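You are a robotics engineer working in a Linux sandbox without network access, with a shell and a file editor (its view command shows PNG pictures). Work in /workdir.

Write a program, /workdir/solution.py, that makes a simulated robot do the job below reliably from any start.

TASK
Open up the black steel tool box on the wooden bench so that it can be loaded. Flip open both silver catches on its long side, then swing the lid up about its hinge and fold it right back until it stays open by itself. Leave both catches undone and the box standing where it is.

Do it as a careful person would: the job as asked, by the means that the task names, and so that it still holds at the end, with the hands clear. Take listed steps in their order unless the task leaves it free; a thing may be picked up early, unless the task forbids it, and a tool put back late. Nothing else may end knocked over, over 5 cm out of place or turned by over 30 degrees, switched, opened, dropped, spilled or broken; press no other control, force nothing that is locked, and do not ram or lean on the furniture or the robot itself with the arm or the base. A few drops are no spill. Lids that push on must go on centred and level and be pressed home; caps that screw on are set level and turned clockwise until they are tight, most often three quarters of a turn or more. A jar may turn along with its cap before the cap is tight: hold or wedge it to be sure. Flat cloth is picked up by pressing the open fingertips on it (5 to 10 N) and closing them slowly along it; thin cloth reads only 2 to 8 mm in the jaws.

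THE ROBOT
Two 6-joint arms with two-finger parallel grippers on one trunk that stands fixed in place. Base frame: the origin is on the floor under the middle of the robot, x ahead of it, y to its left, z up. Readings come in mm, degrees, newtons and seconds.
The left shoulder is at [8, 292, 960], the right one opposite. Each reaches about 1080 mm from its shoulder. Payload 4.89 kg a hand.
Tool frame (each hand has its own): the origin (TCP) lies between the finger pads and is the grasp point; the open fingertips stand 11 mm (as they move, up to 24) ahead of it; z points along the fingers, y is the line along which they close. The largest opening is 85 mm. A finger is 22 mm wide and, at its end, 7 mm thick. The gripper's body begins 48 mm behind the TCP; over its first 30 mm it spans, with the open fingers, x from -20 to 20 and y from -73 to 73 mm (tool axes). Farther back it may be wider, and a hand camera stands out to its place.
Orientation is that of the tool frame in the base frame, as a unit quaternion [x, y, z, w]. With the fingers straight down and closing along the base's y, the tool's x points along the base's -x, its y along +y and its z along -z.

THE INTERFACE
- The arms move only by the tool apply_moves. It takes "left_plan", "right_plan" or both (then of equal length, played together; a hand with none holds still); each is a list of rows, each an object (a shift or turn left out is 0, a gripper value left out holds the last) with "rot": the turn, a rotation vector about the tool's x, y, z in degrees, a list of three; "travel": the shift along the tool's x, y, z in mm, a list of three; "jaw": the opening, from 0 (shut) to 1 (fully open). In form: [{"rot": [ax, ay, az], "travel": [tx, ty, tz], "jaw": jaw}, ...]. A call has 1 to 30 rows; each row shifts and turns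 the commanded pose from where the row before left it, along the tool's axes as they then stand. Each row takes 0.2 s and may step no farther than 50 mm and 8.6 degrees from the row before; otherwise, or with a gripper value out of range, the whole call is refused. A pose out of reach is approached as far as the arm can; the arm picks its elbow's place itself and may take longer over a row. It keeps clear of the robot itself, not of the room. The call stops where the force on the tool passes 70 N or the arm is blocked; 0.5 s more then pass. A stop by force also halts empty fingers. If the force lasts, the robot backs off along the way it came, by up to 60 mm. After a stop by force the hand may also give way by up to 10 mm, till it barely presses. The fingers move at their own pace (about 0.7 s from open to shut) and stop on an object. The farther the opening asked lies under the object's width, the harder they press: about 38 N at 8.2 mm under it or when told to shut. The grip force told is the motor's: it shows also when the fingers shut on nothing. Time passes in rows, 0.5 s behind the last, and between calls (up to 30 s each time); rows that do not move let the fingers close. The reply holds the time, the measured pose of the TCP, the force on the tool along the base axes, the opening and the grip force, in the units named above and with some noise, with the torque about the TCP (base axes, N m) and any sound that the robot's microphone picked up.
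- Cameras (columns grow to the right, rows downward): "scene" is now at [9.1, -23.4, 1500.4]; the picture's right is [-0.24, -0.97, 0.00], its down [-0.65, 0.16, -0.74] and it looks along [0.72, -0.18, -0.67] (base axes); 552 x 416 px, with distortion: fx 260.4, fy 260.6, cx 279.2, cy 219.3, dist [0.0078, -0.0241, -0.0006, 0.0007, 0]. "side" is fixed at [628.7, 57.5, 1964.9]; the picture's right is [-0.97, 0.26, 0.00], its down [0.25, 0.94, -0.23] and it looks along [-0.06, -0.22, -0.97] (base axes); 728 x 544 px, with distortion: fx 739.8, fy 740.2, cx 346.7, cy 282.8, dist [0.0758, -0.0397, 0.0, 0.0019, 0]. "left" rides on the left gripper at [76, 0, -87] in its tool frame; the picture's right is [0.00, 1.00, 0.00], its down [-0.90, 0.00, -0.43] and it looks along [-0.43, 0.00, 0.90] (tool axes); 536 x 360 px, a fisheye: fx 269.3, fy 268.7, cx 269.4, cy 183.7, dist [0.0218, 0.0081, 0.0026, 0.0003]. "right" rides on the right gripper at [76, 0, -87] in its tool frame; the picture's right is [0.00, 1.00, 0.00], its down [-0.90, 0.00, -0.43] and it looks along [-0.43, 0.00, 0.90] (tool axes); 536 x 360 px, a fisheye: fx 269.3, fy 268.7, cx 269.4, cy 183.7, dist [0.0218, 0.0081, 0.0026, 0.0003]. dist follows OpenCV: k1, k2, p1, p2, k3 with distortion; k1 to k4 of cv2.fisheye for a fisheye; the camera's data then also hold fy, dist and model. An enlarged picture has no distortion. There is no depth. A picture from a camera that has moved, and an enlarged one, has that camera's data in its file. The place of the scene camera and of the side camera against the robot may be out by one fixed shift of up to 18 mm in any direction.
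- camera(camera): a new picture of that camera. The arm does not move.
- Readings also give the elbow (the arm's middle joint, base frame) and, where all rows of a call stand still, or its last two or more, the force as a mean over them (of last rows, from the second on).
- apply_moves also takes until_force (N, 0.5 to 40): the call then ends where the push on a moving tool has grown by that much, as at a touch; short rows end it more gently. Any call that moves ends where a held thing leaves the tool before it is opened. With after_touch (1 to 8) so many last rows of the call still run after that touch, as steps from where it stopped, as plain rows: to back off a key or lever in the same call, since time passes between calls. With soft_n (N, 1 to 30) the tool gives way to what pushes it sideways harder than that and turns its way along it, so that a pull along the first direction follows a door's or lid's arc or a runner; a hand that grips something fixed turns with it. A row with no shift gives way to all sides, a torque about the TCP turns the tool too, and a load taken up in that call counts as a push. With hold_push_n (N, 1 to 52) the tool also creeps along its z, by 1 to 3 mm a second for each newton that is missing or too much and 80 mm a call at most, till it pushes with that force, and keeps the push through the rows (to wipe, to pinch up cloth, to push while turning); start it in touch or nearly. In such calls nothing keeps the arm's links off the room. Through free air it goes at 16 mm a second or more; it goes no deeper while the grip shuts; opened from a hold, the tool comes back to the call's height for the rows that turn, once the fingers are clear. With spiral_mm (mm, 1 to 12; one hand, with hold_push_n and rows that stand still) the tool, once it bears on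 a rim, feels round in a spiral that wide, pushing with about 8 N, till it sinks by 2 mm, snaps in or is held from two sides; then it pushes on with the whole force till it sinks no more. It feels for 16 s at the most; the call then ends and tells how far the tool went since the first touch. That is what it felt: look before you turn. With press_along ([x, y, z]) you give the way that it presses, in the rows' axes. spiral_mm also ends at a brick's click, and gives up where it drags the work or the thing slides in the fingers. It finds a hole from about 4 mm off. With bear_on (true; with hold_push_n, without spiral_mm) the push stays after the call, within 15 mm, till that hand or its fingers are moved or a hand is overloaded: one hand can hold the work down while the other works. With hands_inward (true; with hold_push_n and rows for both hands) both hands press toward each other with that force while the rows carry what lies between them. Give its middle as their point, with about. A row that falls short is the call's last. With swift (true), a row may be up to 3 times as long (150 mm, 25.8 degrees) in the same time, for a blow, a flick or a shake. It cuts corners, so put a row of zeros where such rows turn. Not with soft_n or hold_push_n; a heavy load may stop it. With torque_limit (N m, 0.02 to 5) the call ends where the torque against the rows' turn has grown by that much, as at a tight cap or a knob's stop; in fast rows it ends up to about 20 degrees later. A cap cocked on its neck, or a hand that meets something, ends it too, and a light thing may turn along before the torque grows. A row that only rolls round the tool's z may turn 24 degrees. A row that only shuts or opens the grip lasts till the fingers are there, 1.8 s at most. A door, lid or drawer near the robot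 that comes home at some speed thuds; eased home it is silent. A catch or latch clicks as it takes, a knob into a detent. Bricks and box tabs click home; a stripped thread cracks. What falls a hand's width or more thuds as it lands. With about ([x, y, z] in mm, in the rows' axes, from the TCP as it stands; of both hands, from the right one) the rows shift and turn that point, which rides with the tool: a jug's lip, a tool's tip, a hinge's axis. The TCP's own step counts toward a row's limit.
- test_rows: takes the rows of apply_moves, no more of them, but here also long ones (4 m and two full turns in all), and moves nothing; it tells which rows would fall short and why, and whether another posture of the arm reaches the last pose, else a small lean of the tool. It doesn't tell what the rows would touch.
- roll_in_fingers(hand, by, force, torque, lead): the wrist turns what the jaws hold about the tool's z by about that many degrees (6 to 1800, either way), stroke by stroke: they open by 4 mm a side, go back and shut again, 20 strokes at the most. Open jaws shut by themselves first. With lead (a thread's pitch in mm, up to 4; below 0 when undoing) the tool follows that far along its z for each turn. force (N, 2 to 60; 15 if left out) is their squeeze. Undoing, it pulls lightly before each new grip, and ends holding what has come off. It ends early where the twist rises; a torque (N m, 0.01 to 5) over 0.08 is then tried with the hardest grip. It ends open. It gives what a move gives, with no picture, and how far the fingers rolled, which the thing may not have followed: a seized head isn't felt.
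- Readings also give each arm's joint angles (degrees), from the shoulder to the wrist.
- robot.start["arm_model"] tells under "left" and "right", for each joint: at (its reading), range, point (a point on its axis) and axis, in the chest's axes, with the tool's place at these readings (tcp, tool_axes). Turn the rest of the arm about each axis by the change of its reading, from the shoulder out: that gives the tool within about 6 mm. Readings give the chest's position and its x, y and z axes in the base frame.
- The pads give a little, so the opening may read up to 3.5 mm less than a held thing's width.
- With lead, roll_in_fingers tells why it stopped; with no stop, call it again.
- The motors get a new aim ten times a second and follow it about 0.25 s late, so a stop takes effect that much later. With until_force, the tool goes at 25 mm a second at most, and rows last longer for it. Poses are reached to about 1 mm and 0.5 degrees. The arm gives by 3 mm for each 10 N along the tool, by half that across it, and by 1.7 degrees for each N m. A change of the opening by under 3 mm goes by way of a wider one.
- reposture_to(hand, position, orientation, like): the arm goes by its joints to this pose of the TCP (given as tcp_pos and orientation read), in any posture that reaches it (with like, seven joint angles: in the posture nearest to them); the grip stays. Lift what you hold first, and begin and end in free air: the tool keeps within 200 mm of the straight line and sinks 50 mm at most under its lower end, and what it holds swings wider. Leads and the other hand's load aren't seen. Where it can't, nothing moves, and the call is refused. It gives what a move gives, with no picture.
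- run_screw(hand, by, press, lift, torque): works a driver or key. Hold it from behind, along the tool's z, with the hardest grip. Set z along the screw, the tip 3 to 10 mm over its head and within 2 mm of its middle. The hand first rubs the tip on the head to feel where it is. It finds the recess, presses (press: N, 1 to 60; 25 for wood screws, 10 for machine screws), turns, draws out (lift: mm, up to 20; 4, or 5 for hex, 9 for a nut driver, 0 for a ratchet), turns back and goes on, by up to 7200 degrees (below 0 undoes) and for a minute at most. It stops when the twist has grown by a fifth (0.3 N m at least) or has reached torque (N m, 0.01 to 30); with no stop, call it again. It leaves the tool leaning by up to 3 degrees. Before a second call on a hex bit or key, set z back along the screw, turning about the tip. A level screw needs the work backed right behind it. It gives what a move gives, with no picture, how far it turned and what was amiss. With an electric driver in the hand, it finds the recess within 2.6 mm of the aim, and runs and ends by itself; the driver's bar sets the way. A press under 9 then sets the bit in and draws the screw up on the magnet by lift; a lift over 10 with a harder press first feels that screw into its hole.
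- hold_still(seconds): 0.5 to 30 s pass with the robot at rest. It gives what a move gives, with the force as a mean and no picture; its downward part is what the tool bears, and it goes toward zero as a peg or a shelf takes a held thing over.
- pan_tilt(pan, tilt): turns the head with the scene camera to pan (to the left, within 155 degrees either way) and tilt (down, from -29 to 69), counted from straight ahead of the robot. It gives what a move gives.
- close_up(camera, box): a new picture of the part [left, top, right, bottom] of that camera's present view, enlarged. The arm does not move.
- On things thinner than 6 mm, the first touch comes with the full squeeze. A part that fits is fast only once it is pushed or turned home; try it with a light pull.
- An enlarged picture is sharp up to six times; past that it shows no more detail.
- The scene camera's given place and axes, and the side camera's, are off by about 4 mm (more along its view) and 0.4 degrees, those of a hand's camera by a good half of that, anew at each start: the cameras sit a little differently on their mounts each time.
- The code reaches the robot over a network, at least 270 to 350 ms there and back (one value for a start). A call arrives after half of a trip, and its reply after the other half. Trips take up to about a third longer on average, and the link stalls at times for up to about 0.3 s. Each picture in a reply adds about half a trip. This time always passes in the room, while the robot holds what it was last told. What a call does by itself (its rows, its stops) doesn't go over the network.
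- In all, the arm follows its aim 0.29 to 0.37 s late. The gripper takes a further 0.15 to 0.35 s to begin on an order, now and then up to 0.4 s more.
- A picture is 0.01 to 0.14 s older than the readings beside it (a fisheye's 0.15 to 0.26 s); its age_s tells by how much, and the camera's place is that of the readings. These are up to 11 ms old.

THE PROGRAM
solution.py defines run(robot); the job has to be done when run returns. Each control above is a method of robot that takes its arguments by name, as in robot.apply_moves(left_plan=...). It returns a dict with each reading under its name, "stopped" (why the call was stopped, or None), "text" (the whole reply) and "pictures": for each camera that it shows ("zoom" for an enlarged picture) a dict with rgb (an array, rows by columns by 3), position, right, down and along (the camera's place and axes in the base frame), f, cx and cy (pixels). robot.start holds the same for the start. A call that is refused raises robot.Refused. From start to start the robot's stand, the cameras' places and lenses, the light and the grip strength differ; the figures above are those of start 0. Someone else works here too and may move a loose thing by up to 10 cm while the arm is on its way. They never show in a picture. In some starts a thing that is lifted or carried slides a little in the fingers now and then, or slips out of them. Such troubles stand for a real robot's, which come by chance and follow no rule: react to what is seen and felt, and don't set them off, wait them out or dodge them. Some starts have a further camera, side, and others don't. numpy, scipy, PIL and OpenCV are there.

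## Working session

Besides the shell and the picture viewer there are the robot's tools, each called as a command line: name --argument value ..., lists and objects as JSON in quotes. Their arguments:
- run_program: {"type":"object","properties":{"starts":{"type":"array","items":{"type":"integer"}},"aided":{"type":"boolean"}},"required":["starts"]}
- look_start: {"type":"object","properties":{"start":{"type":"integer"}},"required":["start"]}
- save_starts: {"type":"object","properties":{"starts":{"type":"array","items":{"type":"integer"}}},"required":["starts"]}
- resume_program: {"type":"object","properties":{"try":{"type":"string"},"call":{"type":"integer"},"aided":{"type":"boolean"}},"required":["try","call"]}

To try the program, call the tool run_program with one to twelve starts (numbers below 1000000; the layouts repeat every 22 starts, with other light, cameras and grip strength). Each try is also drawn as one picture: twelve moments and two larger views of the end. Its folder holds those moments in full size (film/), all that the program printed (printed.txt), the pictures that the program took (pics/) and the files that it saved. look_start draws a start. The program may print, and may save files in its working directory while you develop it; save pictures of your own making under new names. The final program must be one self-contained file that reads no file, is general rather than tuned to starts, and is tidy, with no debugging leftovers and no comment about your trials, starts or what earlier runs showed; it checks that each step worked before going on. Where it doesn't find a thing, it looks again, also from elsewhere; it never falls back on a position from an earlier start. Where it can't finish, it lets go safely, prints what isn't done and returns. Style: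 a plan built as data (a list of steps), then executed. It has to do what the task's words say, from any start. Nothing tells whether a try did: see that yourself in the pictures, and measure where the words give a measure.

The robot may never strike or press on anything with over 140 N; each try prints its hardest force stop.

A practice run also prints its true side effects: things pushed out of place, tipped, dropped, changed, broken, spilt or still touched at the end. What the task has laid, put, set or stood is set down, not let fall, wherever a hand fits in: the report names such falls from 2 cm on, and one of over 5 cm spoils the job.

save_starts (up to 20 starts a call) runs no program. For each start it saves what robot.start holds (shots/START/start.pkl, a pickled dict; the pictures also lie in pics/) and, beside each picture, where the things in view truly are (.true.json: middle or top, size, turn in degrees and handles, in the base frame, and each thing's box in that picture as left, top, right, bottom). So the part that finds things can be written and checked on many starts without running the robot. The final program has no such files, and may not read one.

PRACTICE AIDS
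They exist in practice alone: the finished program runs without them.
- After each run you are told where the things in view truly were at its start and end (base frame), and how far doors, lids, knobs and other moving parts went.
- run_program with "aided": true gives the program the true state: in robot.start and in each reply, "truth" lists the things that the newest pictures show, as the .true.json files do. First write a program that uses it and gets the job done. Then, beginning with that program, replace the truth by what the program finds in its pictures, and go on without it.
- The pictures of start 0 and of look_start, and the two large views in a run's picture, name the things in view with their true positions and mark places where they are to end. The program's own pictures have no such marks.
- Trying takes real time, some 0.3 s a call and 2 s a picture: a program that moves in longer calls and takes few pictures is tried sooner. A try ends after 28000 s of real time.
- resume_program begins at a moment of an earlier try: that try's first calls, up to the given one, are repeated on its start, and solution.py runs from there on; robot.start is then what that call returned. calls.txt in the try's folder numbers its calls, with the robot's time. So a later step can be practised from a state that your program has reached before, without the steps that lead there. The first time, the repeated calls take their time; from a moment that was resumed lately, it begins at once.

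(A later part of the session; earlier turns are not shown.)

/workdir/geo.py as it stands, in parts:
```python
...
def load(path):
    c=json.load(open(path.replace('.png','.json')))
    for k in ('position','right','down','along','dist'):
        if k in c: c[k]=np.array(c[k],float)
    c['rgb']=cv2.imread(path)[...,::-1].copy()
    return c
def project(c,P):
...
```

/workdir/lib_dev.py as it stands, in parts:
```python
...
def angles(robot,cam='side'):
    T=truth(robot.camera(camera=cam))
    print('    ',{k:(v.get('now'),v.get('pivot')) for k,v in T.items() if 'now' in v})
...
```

View /workdir/v/a.png

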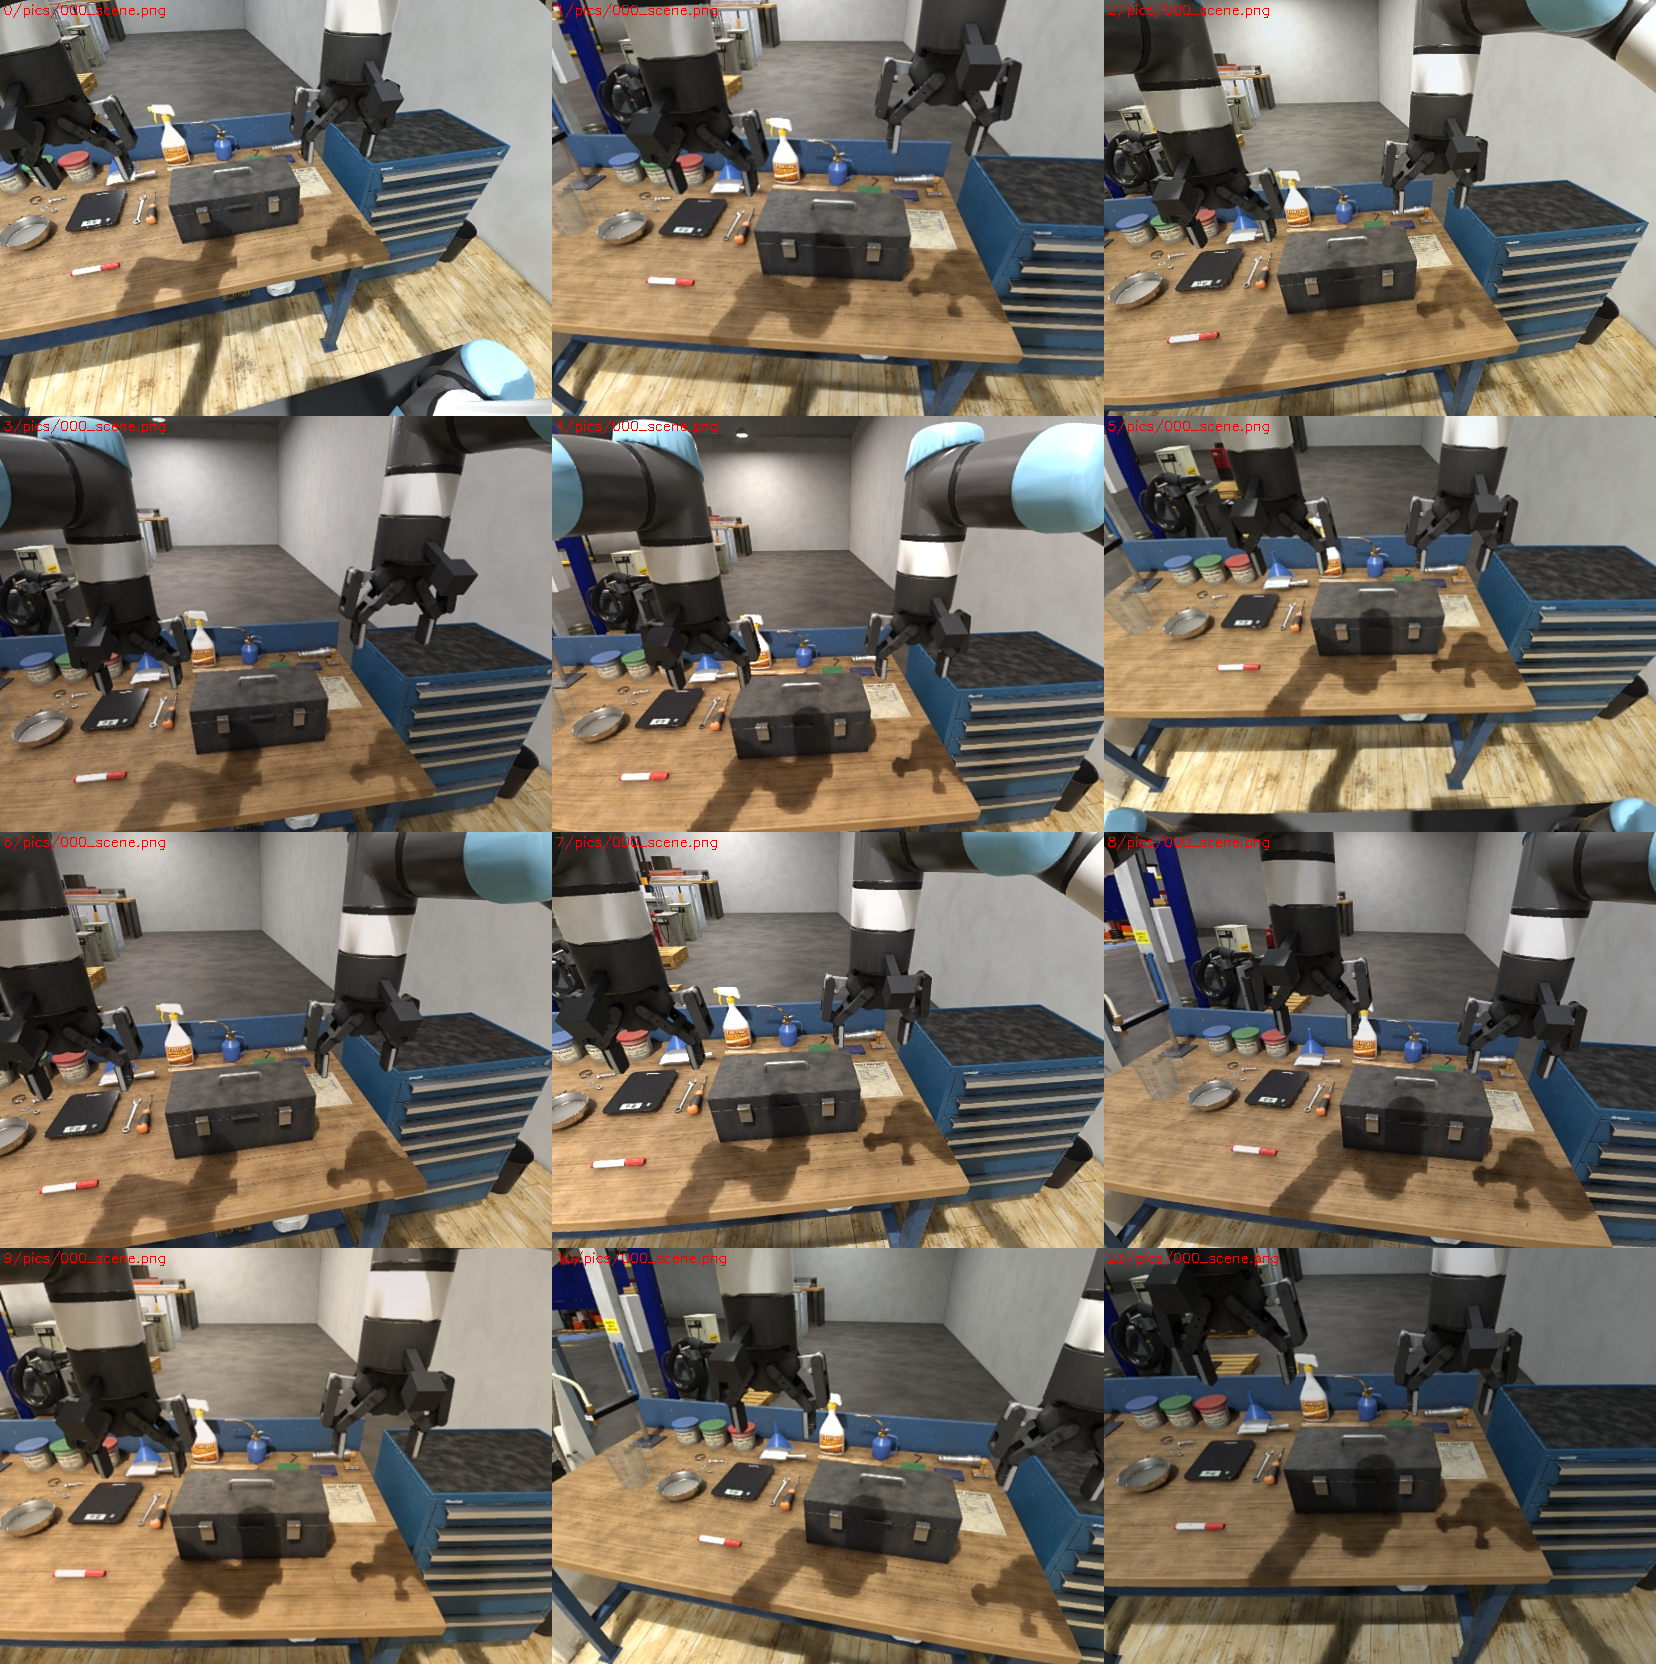

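View /workdir/v/b.png

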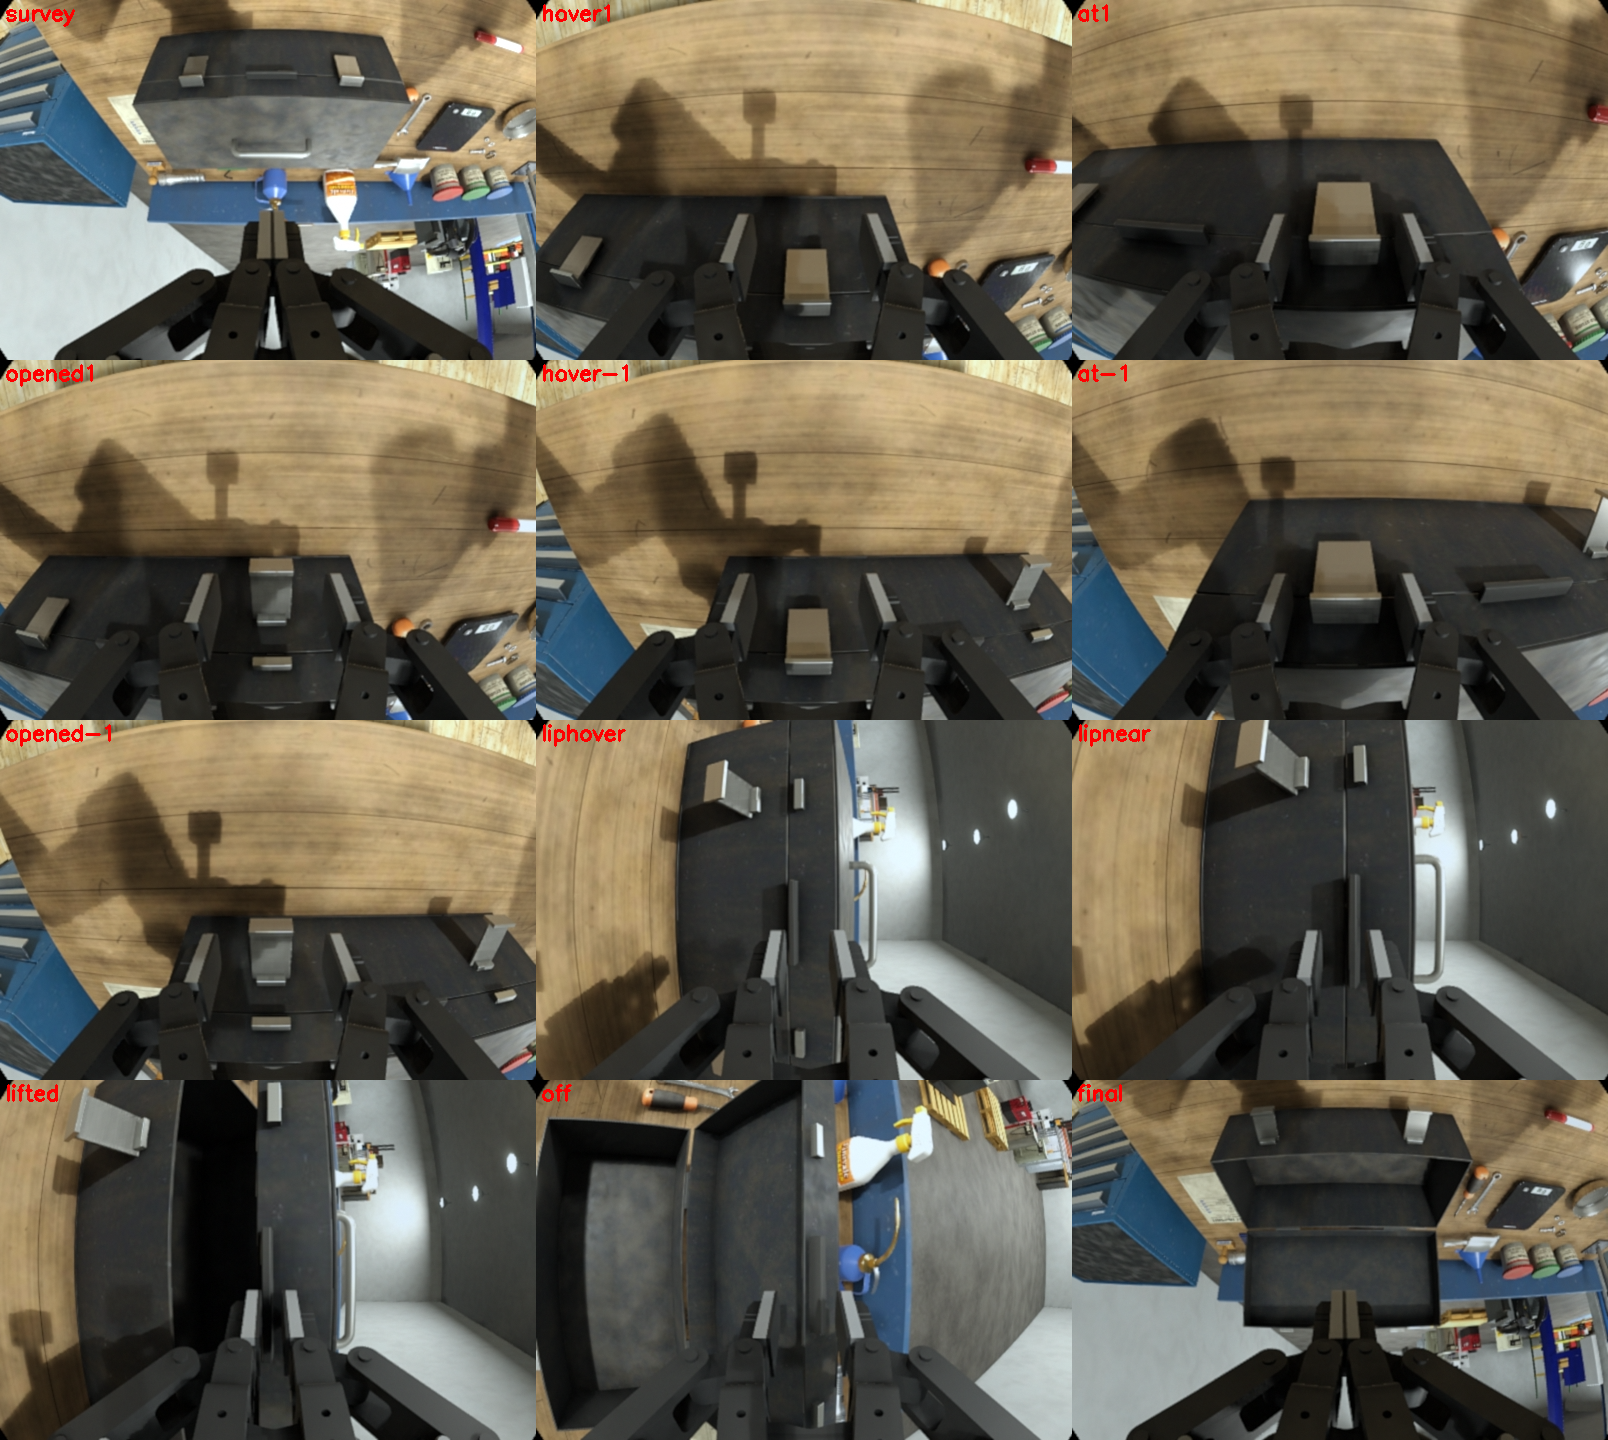

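```bash
cd /workdir && cat > data.py <<'EOF'
import pickle,json,glob,numpy as np
H=np.array([202.,0,0])
def scenes(cam='scene'):
    for d in sorted(glob.glob('shots/*'),key=lambda s:int(s.split('/')[1])):
        s=pickle.load(open(d+'/start.pkl','rb'))
        T={t['name']:t for t in json.load(open(d+'/pics/000_scene.true.json'))['things']}
        if cam in s['pictures']: yield d,s['pictures'][cam],np.array(T['tool box lid']['pivot'])-H,s
def logs(tags=None):
    for d in sorted(glob.glob('runs/*/log.pkl')):
        if not d.split('/')[1].startswith(('008','009')): continue
        L=pickle.load(open(d,'rb')); last={}
        for e in L:
            last.update(e['truth'])
            if tags and not e['tag'].startswith(tags): continue
            O=np.array(last['tool box lid']['pivot'])-H
            st=dict(lid=last['tool box lid']['now'],left=last['left tool box catch']['now'],right=last['right tool box catch']['now'])
            yield d.split('/')[1],e['tag'],e['pic'],O,st,e
EOF
cat > t1.py <<'EOF'
from data import *; from geo import project; import cv2
def stats(n,c,O):
    im=cv2.GaussianBlur(c['rgb'].astype(np.float32),(0,0),1)
    rng=np.random.default_rng(0); u=rng.random((400,2))
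    top=np.c_[10+180*u[:,0],-190+380*u[:,1],np.full(400,43)]
    fr=np.c_[np.zeros(400),-190+380*u[:,1],-115+70*u[:,0]]
    wood=np.c_[-10-100*u[:,0],-190+380*u[:,1],np.full(400,-123)]
    out=n+' med %3d '%np.median(im.mean(2))
    for P in (top,fr,wood):
        q=project(c,P+O).round().astype(int); q[:,0]=q[:,0].clip(0,im.shape[1]-1); q[:,1]=q[:,1].clip(0,im.shape[0]-1)
        v=im[q[:,1],q[:,0]]; w=np.log((v[:,0]+10)/(v[:,2]+10))
        out+=' | L %3d %3d w %5.2f %5.2f'%(*np.percentile(v.mean(1),[10,90]),*np.percentile(w,[10,90]))
    print(out)
for d,c,O,s in scenes(): stats(d,c,O)
for d,t,c,O,st,e in logs(('survey',)): stats(d,c,O)
print({k:v for k,v in c.items() if k!='rgb'})
EOF
python3 t1.py
```

```text
shots/0 med 132  | L  86 120 w  0.02  0.07 | L  32  80 w  0.01  0.42 | L  71 159 w  0.46  0.59
shots/1 med 108  | L  85 118 w  0.04  0.10 | L  28  49 w  0.02  0.15 | L  68 130 w  0.53  0.64
shots/2 med 122  | L  85 117 w  0.09  0.15 | L  30  51 w  0.08  0.23 | L  77 131 w  0.57  0.69
shots/3 med  94  | L  64  99 w  0.07  0.12 | L  20  63 w  0.07  0.55 | L  53 108 w  0.56  0.66
shots/4 med 109  | L  81 108 w  0.11  0.17 | L  24  48 w  0.09  0.26 | L  58 132 w  0.61  0.72
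shots/5 med 108  | L  74 110 w  0.07  0.14 | L  24  55 w  0.08  0.56 | L  65 141 w  0.55  0.68
shots/6 med 105  | L  71 104 w  0.09  0.15 | L  27  71 w  0.09  0.55 | L  63 141 w  0.56  0.68
shots/7 med 112  | L  84 117 w  0.06  0.12 | L  25  53 w  0.06  0.40 | L  65 139 w  0.55  0.68
shots/8 med  96  | L  63  98 w  0.03  0.09 | L  18  45 w  0.02  0.46 | L  54 127 w  0.50  0.63
shots/9 med 115  | L  92 127 w  0.17  0.24 | L  20  49 w  0.18  0.38 | L  54 140 w  0.65  0.80
shots/10 med 101  | L  69 100 w  0.09  0.15 | L  24  50 w  0.07  0.26 | L  64 136 w  0.57  0.69
shots/11 med 111  | L  72 116 w -0.07 -0.01 | L  19  69 w -0.08  0.47 | L  52 131 w  0.42  0.54
shots/12 med 122  | L  92 124 w  0.02  0.08 | L  27  59 w  0.00  0.15 | L  69 153 w  0.47  0.61
shots/13 med  91  | L  81 100 w  0.02  0.09 | L  23  50 w  0.01  0.15 | L  60 141 w  0.51  0.63
shots/14 med 119  | L  94 130 w  0.05  0.11 | L  30  58 w  0.03  0.16 | L  66 149 w  0.51  0.64
shots/15 med 105  | L  85 114 w  0.05  0.12 | L  24  51 w  0.04  0.24 | L  59 141 w  0.54  0.66
shots/16 med 123  | L  83 129 w  0.13  0.19 | L  24  61 w  0.13  0.54 | L  61 164 w  0.58  0.75
shots/17 med 119  | L  70 111 w  0.16  0.23 | L  16  46 w  0.19  0.41 | L  50 138 w  0.63  0.79
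shots/18 med 124  | L  88 129 w  0.03  0.09 | L  28  54 w  0.01  0.12 | L  65 144 w  0.49  0.62
shots/19 med 114  | L  55 118 w  0.02  0.09 | L  21  50 w  0.03  0.49 | L  64 149 w  0.51  0.62
shots/20 med  98  | L  76  98 w  0.08  0.14 | L  22  46 w  0.07  0.20 | L  50 127 w  0.56  0.69
shots/21 med 111  | L  74 119 w -0.03  0.02 | L  22  44 w -0.04  0.35 | L  60 118 w  0.46  0.56
shots/22 med 114  | L  84 115 w  0.06  0.13 | L  27  52 w  0.06  0.26 | L  64 147 w  0.55  0.67
shots/23 med  72  | L  52  83 w  0.01  0.07 | L  12  31 w -0.00  0.32 | L  40  95 w  0.52  0.63
shots/24 med 113  | L  88 127 w  0.01  0.07 | L  25  54 w -0.01  0.13 | L  65 145 w  0.48  0.60
shots/25 med 103  | L  79 100 w  0.09  0.15 | L  31  56 w  0.08  0.47 | L  72 144 w  0.55  0.67
shots/26 med 125  | L  90 130 w -0.03  0.03 | L  28  63 w -0.04  0.41 | L  70 133 w  0.47  0.56
shots/27 med 104  | L  83 118 w  0.10  0.17 | L  21  54 w  0.10  0.40 | L  58 153 w  0.57  0.72
shots/28 med 102  | L  59  93 w  0.06  0.12 | L  20  89 w  0.07  0.58 | L  51 111 w  0.57  0.66
shots/29 med 117  | L  93 132 w  0.00  0.06 | L  23  54 w -0.00  0.35 | L  57 142 w  0.49  0.61
shots/30 med  99  | L  72 106 w  0.10  0.17 | L  17  39 w  0.10  0.27 | L  43 119 w  0.60  0.72
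shots/31 med 105  | L  72 122 w  0.16  0.22 | L  23  49 w  0.15  0.63 | L  66 109 w  0.66  0.77
shots/32 med 113  | L  76 118 w -0.04  0.02 | L  22  53 w -0.04  0.31 | L  61 139 w  0.43  0.56
shots/33 med  98  | L  72 113 w  0.04  0.11 | L  15  33 w  0.03  0.19 | L  41 102 w  0.56  0.66
shots/34 med  97  | L  73 101 w  0.11  0.17 | L  23  43 w  0.09  0.24 | L  57 123 w  0.60  0.72
shots/35 med 108  | L  82 123 w  0.20  0.27 | L  22  50 w  0.21  0.46 | L  62 149 w  0.67  0.80
shots/36 med 103  | L  64 115 w -0.03  0.03 | L  20  48 w -0.03  0.50 | L  57 120 w  0.47  0.57
shots/37 med 112  | L  87 118 w -0.02  0.04 | L  26  53 w -0.03  0.15 | L  63 144 w  0.44  0.57
shots/38 med 104  | L  62  97 w  0.07  0.14 | L  16  43 w  0.08  0.39 | L  49 127 w  0.56  0.67
shots/39 med 112  | L  84 121 w  0.11  0.17 | L  31  63 w  0.11  0.39 | L  79 168 w  0.54  0.70
008_start0 med  88  | L  81 120 w -0.05  0.02 | L  24  51 w -0.04  0.09 | L  57 151 w  0.38  0.54
008_start1 med  92  | L  81 126 w  0.08  0.15 | L  29  51 w  0.08  0.22 | L  42 155 w  0.54  0.69
009_start10 med  79  | L  72 103 w  0.07  0.15 | L  25  45 w  0.07  0.21 | L  32 140 w  0.55  0.70
009_start11 med  92  | L  84 130 w -0.01  0.06 | L  25  51 w -0.02  0.13 | L  34 160 w  0.45  0.58
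009_start13 med  87  | L  81 107 w  0.00  0.08 | L  25  51 w  0.01  0.15 | L  37 156 w  0.46  0.61
009_start2 med 109  | L  97 155 w -0.01  0.07 | L  38  63 w  0.00  0.14 | L  50 176 w  0.43  0.59
009_start23 med  84  | L  72 112 w  0.02  0.09 | L  20  40 w  0.02  0.17 | L  30 123 w  0.49  0.64
009_start3 med  68  | L  62 108 w  0.04  0.11 | L  18  37 w  0.05  0.18 | L  44 120 w  0.52  0.64
009_start4 med  82  | L  72 105 w  0.10  0.18 | L  23  46 w  0.11  0.25 | L  32 148 w  0.56  0.71
009_start5 med  88  | L  83 119 w  0.08  0.16 | L  29  54 w  0.09  0.22 | L  40 166 w  0.52  0.68
009_start6 med  89  | L  81 126 w -0.02  0.05 | L  25  51 w -0.00  0.12 | L  54 155 w  0.43  0.58
009_start7 med  87  | L  78 119 w  0.03  0.11 | L  25  49 w  0.03  0.19 | L  33 148 w  0.49  0.64
009_start8 med 101  | L  90 133 w  0.04  0.11 | L  30  55 w  0.03  0.17 | L  39 164 w  0.50  0.64
009_start9 med 110  | L  97 148 w  0.15  0.24 | L  26  57 w  0.17  0.32 | L  41 172 w  0.59  0.78
{'position': array([ 337.4,   48.7, 1264. ]), 'right': array([-0.0044,  1.    ,  0.0034]), 'down': array([ 0.4179, -0.0012,  0.9085]), 'along': array([ 0.9085,  0.0055, -0.4179]), 'f': 269.3, 'cx': 269.4, 'cy': 183.7, 'fy': 268.7, 'dist': array([0.0218, 0.0081, 0.0026, 0.0003]), 'model': 'fisheye', 'age_s': 0.24}
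```

```bash
cd /workdir && cat > vis.py <<'EOF'
import itertools
import cv2
import numpy as np
from scipy.spatial.transform import Rotation as Rot

X, Y, Z = np.eye(3)

DEPTH, HALF_WIDTH, BOTTOM, TOP = 200.0, 200.0, -123.0, 43.0
HINGE = np.array([202.0, 0.0, 0.0])
CATCH_Y, CATCH_HALF = 110.0, 16.0
CATCH_PIVOT = np.array([-4.0, 0.0, -31.0])


def pitch(degrees):
    return Rot.from_euler("y", degrees, degrees=True)


def to_base(pose, points):
    """Points of the box's frame in the base frame, for one pose (x, y, z, yaw) or for many."""
    pose, points = np.asarray(pose, float), np.asarray(points, float)
    if pose.ndim > 1:
        pose = pose[:, None]
    c, s = np.cos(np.radians(pose[..., 3])), np.sin(np.radians(pose[..., 3]))
    x, y, z = np.moveaxis(points, -1, 0)
    return np.stack([c * x - s * y + pose[..., 0], s * x + c * y + pose[..., 1], z + pose[..., 2]], -1)


def to_box(pose, point):
    return Rot.from_euler("z", -pose[3], degrees=True).apply(point - pose[:3])


def project(picture, points):
    axes = np.array([picture["right"], picture["down"], picture["along"]], float)
    x, y, z = np.moveaxis((points - np.asarray(picture["position"])) @ axes.T, -1, 0)
    k = picture.get("dist")
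    k = np.zeros(5) if k is None else k
    if picture.get("model") == "fisheye":
        r = np.hypot(x, y) + 1e-9
        t = np.arctan2(r, z)
        t2 = t * t
        scale = t * (1 + t2 * (k[0] + t2 * (k[1] + t2 * (k[2] + t2 * k[3])))) / r
        u, v = x * scale, y * scale
    else:
        a, b = x / np.maximum(z, 1), y / np.maximum(z, 1)
        r2 = np.minimum(a * a + b * b, 3)
        scale = 1 + r2 * (k[0] + r2 * (k[1] + r2 * k[4]))
        u = a * scale + 2 * k[2] * a * b + k[3] * (r2 + 2 * a * a)
        v = b * scale + 2 * k[3] * a * b + k[2] * (r2 + 2 * b * b)
    return np.stack([picture["cx"] + picture["f"] * u, picture["cy"] + picture.get("fy", picture["f"]) * v], -1)


def sample(image, pixels, outside=0.0):
    pixels = np.clip(pixels, -1e4, 1e4).astype(np.float32)
    return cv2.remap(image, pixels[..., 0], pixels[..., 1], cv2.INTER_LINEAR, borderValue=(outside,) * 3)


def steel_map(rgb):
    smooth = cv2.GaussianBlur(rgb.astype(np.float32), (0, 0), 1.0) + 10
    warmth = np.log(smooth[..., 0] / smooth[..., 2])
    cast = np.median(warmth[np.abs(warmth - 0.08) < 0.28])
    light = smooth.mean(2) / np.percentile(smooth.mean(2), 85)
    return (np.exp(-(((warmth - cast) / 0.25) ** 2)) * np.clip(5 * (1.1 - light), 0, 1)).astype(np.float32)


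def outline(margin):
    d, w, low, high = DEPTH + margin * 0.7, HALF_WIDTH + margin, BOTTOM - margin * 0.7, TOP + margin * 0.7
    across = np.linspace(-0.85, 0.85, 6) * HALF_WIDTH
    points = [(min(0, -margin * 0.7), y, low if margin > 0 else BOTTOM - margin * 1.4) for y in across]
    points += [(d if margin > 0 else DEPTH + margin * 1.4, y, max(high, TOP)) for y in across]
    for side in (-1, 1):
        points += [(x, side * w, TOP) for x in np.linspace(0.15, 0.8, 3) * DEPTH]
        points += [(0, side * w, z) for z in np.linspace(0.75 * BOTTOM, 0.5 * TOP, 3)]
    return np.array(points, float)


def search_box(picture, centre, spread):
    steel = steel_map(picture["rgb"])
    inside = np.vstack([outline(-m) for m in (7, 25, 60)])
    outside = np.vstack([outline(m) for m in (7, 25)])
    rng = np.random.default_rng(0)
    centre, spread = np.asarray(centre, float), np.asarray(spread, float)
    poses = centre + spread * rng.uniform(-1, 1, (20000, 4))
    for jitter in (30, 20, 14, 10, 7, 5, 3, 0):
        scores = (sample(steel, project(picture, to_base(poses, inside)), 0.0).mean(1)
                  - sample(steel, project(picture, to_base(poses, outside)), 0.5).mean(1))
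        best = poses[np.argsort(-scores)[:40]]
        poses = np.vstack([best, np.repeat(best, 50, 0) + jitter * rng.normal(0, [1, 1, 1, 0.2], (2000, 4))])
        poses = np.clip(poses, centre - spread, centre + spread)
    return best[0], scores.max()
EOF
cat > t2.py <<'EOF'
from data import *; from vis import *; import time
np.set_printoptions(suppress=True,precision=1)
for cam in ('scene','side'):
  E=[]
  for d,c,O,s in scenes(cam):
    t=time.time(); p,sc=search_box(c,[680,0,970,0],[330,550,180,35]); print(cam,d,p-[*O,0],round(sc,2),round(time.time()-t,1))
for d,t,c,O,st,e in logs(('survey',)):
    p,sc=search_box(c,[*O+[30,-40,20],0],[150,150,80,35]); print(d,p-[*O,0],round(sc,2))
EOF
python3 t2.py
```

```text
scene shots/0 [13.2 -1.9  9.6  1.6] 0.83 0.5
scene shots/1 [-4.3 -1.   6.3 -0.8] 0.88 0.3
scene shots/2 [-0.1 -6.2  9.  -0.6] 0.78 0.2
scene shots/3 [ 17.8 -10.1   9.6   2.3] 0.78 0.2
scene shots/4 [  1.3 -10.9   4.8   1.7] 0.83 0.2
scene shots/5 [21.2 -2.3  6.2  2. ] 0.82 0.2
scene shots/6 [18.3 -0.9  6.5  1.3] 0.83 0.2
scene shots/7 [ 4.4 -4.3 11.1 -0.6] 0.83 0.2
scene shots/8 [14.6  6.8  3.2  0.8] 0.83 0.2
scene shots/9 [ 2.8 10.6  9.5 -1. ] 0.82 0.3
scene shots/10 [ 1.  10.1 12.7 -1.5] 0.86 0.2
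scene shots/11 [17.5 -7.4 10.6 -0.6] 0.85 0.3
scene shots/12 [-0.3 -8.7  5.3 -0.5] 0.86 0.2
scene shots/13 [ 9.4 -2.1 -4.4 -0.3] 0.86 0.3
scene shots/14 [-6.1 -1.2  0.4  0.5] 0.86 0.3
scene shots/15 [10.8  9.2  0.8  0.2] 0.85 0.3
scene shots/16 [ 5.2  3.4 14.9  0.8] 0.77 0.3
scene shots/17 [5.7 2.6 8.8 0.8] 0.74 0.3
scene shots/18 [-1.1  3.2  1.5 -0.7] 0.85 0.3
scene shots/19 [15.8 -7.3  7.5 -0.2] 0.82 0.2
scene shots/20 [-2.2  7.7  3.4 -0.1] 0.83 0.2
scene shots/21 [10.7 -0.9  9.8  1.1] 0.8 0.2
scene shots/22 [-1.8  5.3 19.7 -0.5] 0.85 0.2
scene shots/23 [ 8.4 -9.5 10.3  1.6] 0.85 0.2
scene shots/24 [ 9.1  3.2 -3.  -0.7] 0.86 0.2
scene shots/25 [15.4 11.9  3.9  2.6] 0.84 0.2
scene shots/26 [12.5 10.3  8.4 -1.4] 0.81 0.3
scene shots/27 [14.2  2.7  4.4 -0. ] 0.83 0.2
scene shots/28 [ 23.9 -14.3   9.8   2.3] 0.79 0.2
scene shots/29 [12.1  1.2  3.6 -0.8] 0.84 0.2
scene shots/30 [ 2.1 -5.6  9.1 -1.6] 0.8 0.2
scene shots/31 [14.2 -2.1 13.1  2.1] 0.8 0.2
scene shots/32 [  8.2 -16.3  11.4   2.3] 0.83 0.2
scene shots/33 [ 2.   4.3 10.7  1.8] 0.83 0.2
scene shots/34 [-2.6  0.2 11.3  0.7] 0.85 0.2
scene shots/35 [11.7  4.8  0.9  1.7] 0.85 0.3
scene shots/36 [20.3  2.1  8.5  1.3] 0.85 0.3
scene shots/37 [ 6.9 -1.4  3.3 -0.3] 0.83 0.2
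scene shots/38 [12.8 -6.9  2.9 -1. ] 0.83 0.2
scene shots/39 [ 3.7 -4.1 12.8  0.5] 0.84 0.2
side shots/0 [11.4 -3.5 23.3 -0.1] 0.65 0.3
side shots/1 [-7.4 -2.2  9.   0.3] 0.69 0.3
side shots/2 [-1.2 -4.5  8.1 -0. ] 0.73 0.3
side shots/3 [12.8  0.5  8.2  0.4] 0.74 0.4
side shots/4 [  0.9 -12.8  -9.4  -0.7] 0.79 0.3
side shots/5 [16.7  4.4  2.9  0.3] 0.71 0.3
side shots/6 [15.9 -1.4  8.5  0.5] 0.77 0.3
side shots/7 [ 1.6 -8.5  7.1  0.1] 0.75 0.3
side shots/8 [17.4 -3.6 11.8  0.5] 0.79 0.3
side shots/9 [7.9 6.3 3.2 0.6] 0.78 0.3
side shots/10 [-5.   5.8 29.8  0.4] 0.8 0.5
side shots/11 [ 8.7 -3.5 10.7 -0.4] 0.85 0.3
side shots/12 [  5.  -10.7  18.2   3. ] 0.7 0.3
side shots/13 [  5.7 -11.7  -1.2   0.6] 0.82 0.3
side shots/14 [ 2.  -5.   4.7  0.4] 0.84 0.3
side shots/15 [ 7.2 10.2  5.6  0.3] 0.75 0.3
side shots/16 [-3.5  4.3 16.5 -1. ] 0.37 0.3
side shots/17 [-9.7  1.2 14.3 -0.1] 0.84 0.4
side shots/18 [-2.4 -3.9 12.6  0.2] 0.81 0.3
side shots/19 [-2.2 -6.2 20.1  0.2] 0.82 0.3
side shots/20 [ 1.   3.7 12.  -0.1] 0.69 0.3
side shots/21 [15.4 -1.4  1.2  0.5] 0.85 0.3
side shots/22 [ 1.2 15.5  8.7  0.9] 0.66 0.3
side shots/23 [12.1  6.2 10.3 -0.2] 0.75 0.3
side shots/24 [10.9  3.6 24.1  0.5] 0.77 0.3
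side shots/25 [ 1.1  8.1 24.4 -0.1] 0.68 0.3
side shots/26 [14.8 -1.  17.3 -0.1] 0.75 0.3
side shots/27 [13.3  9.   6.4  0.7] 0.76 0.3
side shots/28 [  5.9 -11.   29.7   0.1] 0.63 0.3
side shots/29 [11.5 -4.8  5.4  0.3] 0.74 0.3
side shots/30 [ -1.5 -12.7  21.7   0.3] 0.77 0.3
side shots/31 [13.7  0.3 22.9  0.5] 0.81 0.3
side shots/32 [  1.5 -11.6  15.6   0.1] 0.72 0.4
side shots/33 [-5.7 -1.9 23.2  0.4] 0.8 0.3
side shots/34 [ 12.   15.3 -19.3   1.6] 0.79 0.3
side shots/35 [  3.8  -7.  -30.2   0.2] 0.64 0.2
side shots/36 [12.  -5.4  4.2  0.4] 0.83 0.3
side shots/37 [-1.  -5.2 13.1  0.2] 0.77 0.2
side shots/38 [15.5 -8.4 -2.7 -1.2] 0.77 0.2
side shots/39 [-10.6  -4.7  13.1   0.1] 0.7 0.3
008_start0 [ 3.   0.3 -0.1 -0.2] 0.88
008_start1 [ 1.4 -3.2 -1.6 -0.4] 0.89
009_start10 [ 4.5 -2.3 -2.8 -0.8] 0.9
009_start11 [-1.6 -0.7 -3.4 -0.7] 0.88
009_start13 [ 5.7  2.5 -5.4 -0.7] 0.89
009_start2 [ 5.2  0.5 -2.  -0.6] 0.87
009_start23 [ 2.8 -0.   0.2 -0.9] 0.87
009_start3 [ 3.2  3.6 -4.2 -0.7] 0.88
009_start4 [ 2.3  0.9 -1.1 -0.3] 0.89
009_start5 [ 0.7 -0.7 -1.4 -0.3] 0.89
009_start6 [ 2.   1.8 -3.1 -0.8] 0.88
009_start7 [-3.7  0.2 -1.7 -0.7] 0.89
009_start8 [ 5.1  0.8 -3.5 -0.6] 0.89
009_start9 [-1.8  0.2 -0.9 -0.6] 0.82
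```

```bash
cd /workdir && cat >> vis.py <<'EOF'


def block_edges(eye, low, high, pivot=np.zeros(3), angle=0.0, creases=False):
    """The edges of a block, turned about y at the pivot, that are seen from the eye."""
    turn, bounds = pitch(angle), np.array([low, high], float)
    eye = turn.inv().apply(eye - pivot) + pivot
    facing = np.array([eye < bounds[0], eye > bounds[1]])
    edges = []
    for axis, i, j in itertools.product(range(3), (0, 1), (0, 1)):
        a, b = (axis + 1) % 3, (axis + 2) % 3
        seen = int(facing[i, a]) + int(facing[j, b])
        if seen == 1 or (creases and seen == 2):
            ends = bounds.copy()
            ends[:, a], ends[:, b] = bounds[i, a], bounds[j, b]
            edges.append(turn.apply(ends - pivot) + pivot)
    return edges


def catch_edges(eye, side, angle):
    left, right = side * CATCH_Y + CATCH_HALF, side * CATCH_Y - CATCH_HALF
    plate = block_edges(eye, (-11, right, -35), (-8, left, 16.5), CATCH_PIVOT, -angle)
    cap = block_edges(eye, (-19, right, 16.5), (-1.5, left, 19.5), CATCH_PIVOT, -angle)
    return plate + cap


def lid_edges(eye, angle):
    return block_edges(eye, (0, -HALF_WIDTH, 0), (DEPTH, HALF_WIDTH, TOP), HINGE, angle)


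def case_edges(eye, top=TOP):
    return block_edges(eye, (0, -HALF_WIDTH, BOTTOM), (DEPTH, HALF_WIDTH, top), creases=True)


class HandView:
    def __init__(self, picture, tcp, turn, gap):
        self.picture, self.tcp, self.turn, self.gap = picture, tcp, turn, gap
        rgb = picture["rgb"].astype(np.float32)
        self.image = cv2.GaussianBlur(rgb * 100 / np.percentile(rgb, 70), (0, 0), 0.7)

    def eye(self, pose):
        return to_box(pose, np.asarray(self.picture["position"]))

    def clear(self, points):
        eye = self.turn.inv().apply(np.asarray(self.picture["position"]) - self.tcp)
        rays = self.turn.inv().apply(points - self.tcp) - eye
        reach = (12 - eye[0]) / np.minimum(rays[:, 0], -1e-6)
        y, z = np.abs(eye[1] + reach * rays[:, 1]), eye[2] + reach * rays[:, 2]
        finger = (z < 36) & (y > self.gap * 0.36 - 3) & (y < self.gap / 2 + 16)
        linkage = (z < -4) & (y > self.gap * 0.36 - 3) | (z < -28)
        pixels = project(self.picture, points)
        height, width = self.image.shape[:2]
        inside = np.all((pixels > 10) & (pixels < (width - 10, height - 10)), axis=1)
        return inside & ~((finger | linkage) & (reach < 1.2))

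    def probe(self, pose, edges, reach, spacing=4.0):
        points, along = [], []
        for a, b in edges:
            length = np.linalg.norm(b - a)
            count = int(length / max(spacing, length / 30))
            points += [a + (b - a) * (i + 0.5) / count for i in range(count)]
            along += [(b - a) / length] * count
        points, along = np.array(points), np.array(along)
        keep = self.clear(to_base(pose, points))
        points, along = points[keep], along[keep]
        pixels = project(self.picture, to_base(pose, points))
        tangent = project(self.picture, to_base(pose, points + along)) - pixels
        normals = tangent[:, ::-1] * (1, -1) / np.linalg.norm(tangent, axis=1, keepdims=True)
        steps = np.arange(-reach - 1, reach + 1.01, 0.25)
        profile = sample(self.image, pixels[:, None] + steps[:, None] * normals[:, None])
        contrast = np.linalg.norm(profile[:, 8:] - profile[:, :-8], axis=2)
        return points, pixels, normals, steps[4:-4], contrast

    def fit(self, pose, edges, reaches=(9, 6, 4, 3, 2.5, 2.5)):
        pose = np.array(pose, float)
        for reach in reaches:
            points, pixels, normals, steps, contrast = self.probe(pose, edges, reach)
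            peak = np.argmax(contrast * (1 - 0.3 * (steps / reach) ** 2), axis=1)
            offset, strength = steps[peak], contrast.max(1)
            moved = [project(self.picture, to_base(pose + d, points)) - pixels for d in np.eye(4) * 0.1]
            slope = np.stack([(m * normals).sum(1) for m in moved], 1) / 0.1
            change = np.zeros(4)
            for _ in range(6):
                weight = np.minimum(strength / 30, 1) / (1 + ((offset - slope @ change) / (reach / 4)) ** 2) ** 2
                change = np.linalg.solve(slope.T * weight @ slope + 0.05 * np.eye(4), slope.T * weight @ offset)
            pose += change
        return pose, np.mean((np.abs(offset - slope @ change) < 1.5) & (strength > 10))

    def support(self, pose, edges):
        contrast = self.probe(pose, edges, 0.75)[4]
        return np.tanh(contrast.max(1) / 30).mean() if len(contrast) else 0.0

    def angle(self, pose, edges_at, angles):
        scores = [self.support(pose, edges_at(a)) for a in angles]
        return angles[int(np.argmax(scores))], max(scores), scores
EOF
cat > t3.py <<'EOF'
from data import *; from vis import *; import time,sys
np.set_printoptions(suppress=True,precision=1,linewidth=200)
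def view(e):
    r,h=e['reading'],e['hand']
    return HandView(e['pic'],np.array(r[h+'_tcp_pos']),Rot.from_quat(r[h+'_orientation']),r[h+'_finger_gap'])
def draw(v,p,edges,k=2):
    im=cv2.resize((255*(v.picture['rgb']/255.)**0.6).astype(np.uint8)[...,::-1],None,fx=k,fy=k,interpolation=cv2.INTER_CUBIC).copy()
    for q in v.probe(p,edges,1)[1]: cv2.circle(im,tuple(((q+0.5)*k-0.5).round().astype(int)),1,(0,0,255),-1)
    return im
if __name__=='__main__':
  for d,t,c,O,st,e in logs(('survey',)):
    v=view(e); p,sc=search_box(c,[*O+[30,-40,20],0],[150,150,80,35]); eye=v.eye(p)
    p1,s1=v.fit(p,case_edges(eye))
    E=case_edges(eye)+catch_edges(eye,1,0)+catch_edges(eye,-1,0)
    p2,s2=v.fit(p1,E,(3,2.5,2.5))
    A=np.arange(0,101,5)
    print(d,p1-[*O,0],round(s1,2),p2-[*O,0],round(s2,2),[np.round(v.angle(p1,lambda a:catch_edges(eye,s,a),A)[:2],2) for s in (1,-1)],v.angle(p1,lambda a:lid_edges(eye,a),np.arange(0,111,3))[:2])
  cv2.imwrite('v/a.png',draw(v,p1,E,3))
EOF
python3 t3.py
```

```text
008_start0 [ 1.3 -1.7  1.8  0.5] 0.96 [ 1.  -1.1  1.5  0.3] 0.92 [array([0. , 0.9]), array([0. , 0.8])] (np.int64(0), np.float32(0.74186873))
008_start1 [ 0.1 -5.4  1.3  0.2] 0.98 [-0.5 -4.9  1.2 -0. ] 0.95 [array([0. , 0.9]), array([0. , 0.8])] (np.int64(0), np.float32(0.76124805))
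009_start10 [ 0.9 -4.2  0.9 -0.2] 0.96 [ 0.4 -3.8  0.8 -0.3] 0.93 [array([0. , 0.9]), array([0. , 0.8])] (np.int64(0), np.float32(0.78764015))
009_start11 [-3.6 -2.6 -1.1  0.1] 0.93 [-3.9 -2.1 -1.   0. ] 0.92 [array([0. , 0.9]), array([0. , 0.8])] (np.int64(0), np.float32(0.6971337))
009_start13 [ 3.1  0.3 -2.4 -0. ] 0.97 [ 2.7  0.4 -2.3 -0.1] 0.92 [array([5. , 0.9]), array([0. , 0.8])] (np.int64(0), np.float32(0.7578971))
009_start2 [ 3.8 -1.7  0.7  0.3] 0.93 [ 3.2 -0.9  0.7  0. ] 0.93 [array([0. , 0.9]), array([0. , 0.8])] (np.int64(0), np.float32(0.6811969))
009_start23 [ 0.2 -1.1  2.3  0.1] 0.98 [-0.5 -0.7  2.5 -0. ] 0.95 [array([0. , 0.9]), array([0. , 0.8])] (np.int64(0), np.float32(0.7012759))
009_start3 [ 0.9  1.6 -1.4  0.1] 0.95 [ 0.5  1.9 -1.4  0. ] 0.93 [array([0. , 0.9]), array([0. , 0.8])] (np.int64(0), np.float32(0.69615185))
009_start4 [-0.1  0.4  0.8 -0. ] 0.94 [-0.7  0.6  0.6 -0.1] 0.91 [array([0. , 0.9]), array([0. , 0.8])] (np.int64(0), np.float32(0.7199655))
009_start5 [-2.  -1.   1.3  0.2] 0.96 [-2.5 -0.7  1.4  0.2] 0.94 [array([0. , 0.9]), array([0. , 0.8])] (np.int64(0), np.float32(0.7383043))
009_start6 [ 0.5 -0.1 -0.1 -0.1] 0.93 [ 0.1 -0.  -0.2 -0.1] 0.91 [array([0. , 0.9]), array([0. , 0.8])] (np.int64(0), np.float32(0.75937706))
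009_start7 [-5.5 -1.1  0.7 -0.1] 0.98 [-5.9 -1.   0.7 -0.2] 0.94 [array([0. , 0.9]), array([0. , 0.8])] (np.int64(0), np.float32(0.7347994))
009_start8 [ 2.5 -0.6 -0.8 -0.1] 0.95 [ 2.  -0.6 -0.9 -0.2] 0.91 [array([0. , 0.9]), array([0. , 0.7])] (np.int64(0), np.float32(0.7019069))
009_start9 [-3.6 -1.2  1.2  0.3] 0.94 [-4.  -0.7  1.1  0.2] 0.93 [array([0. , 0.9]), array([0. , 0.8])] (np.int64(0), np.float32(0.70118046))
```

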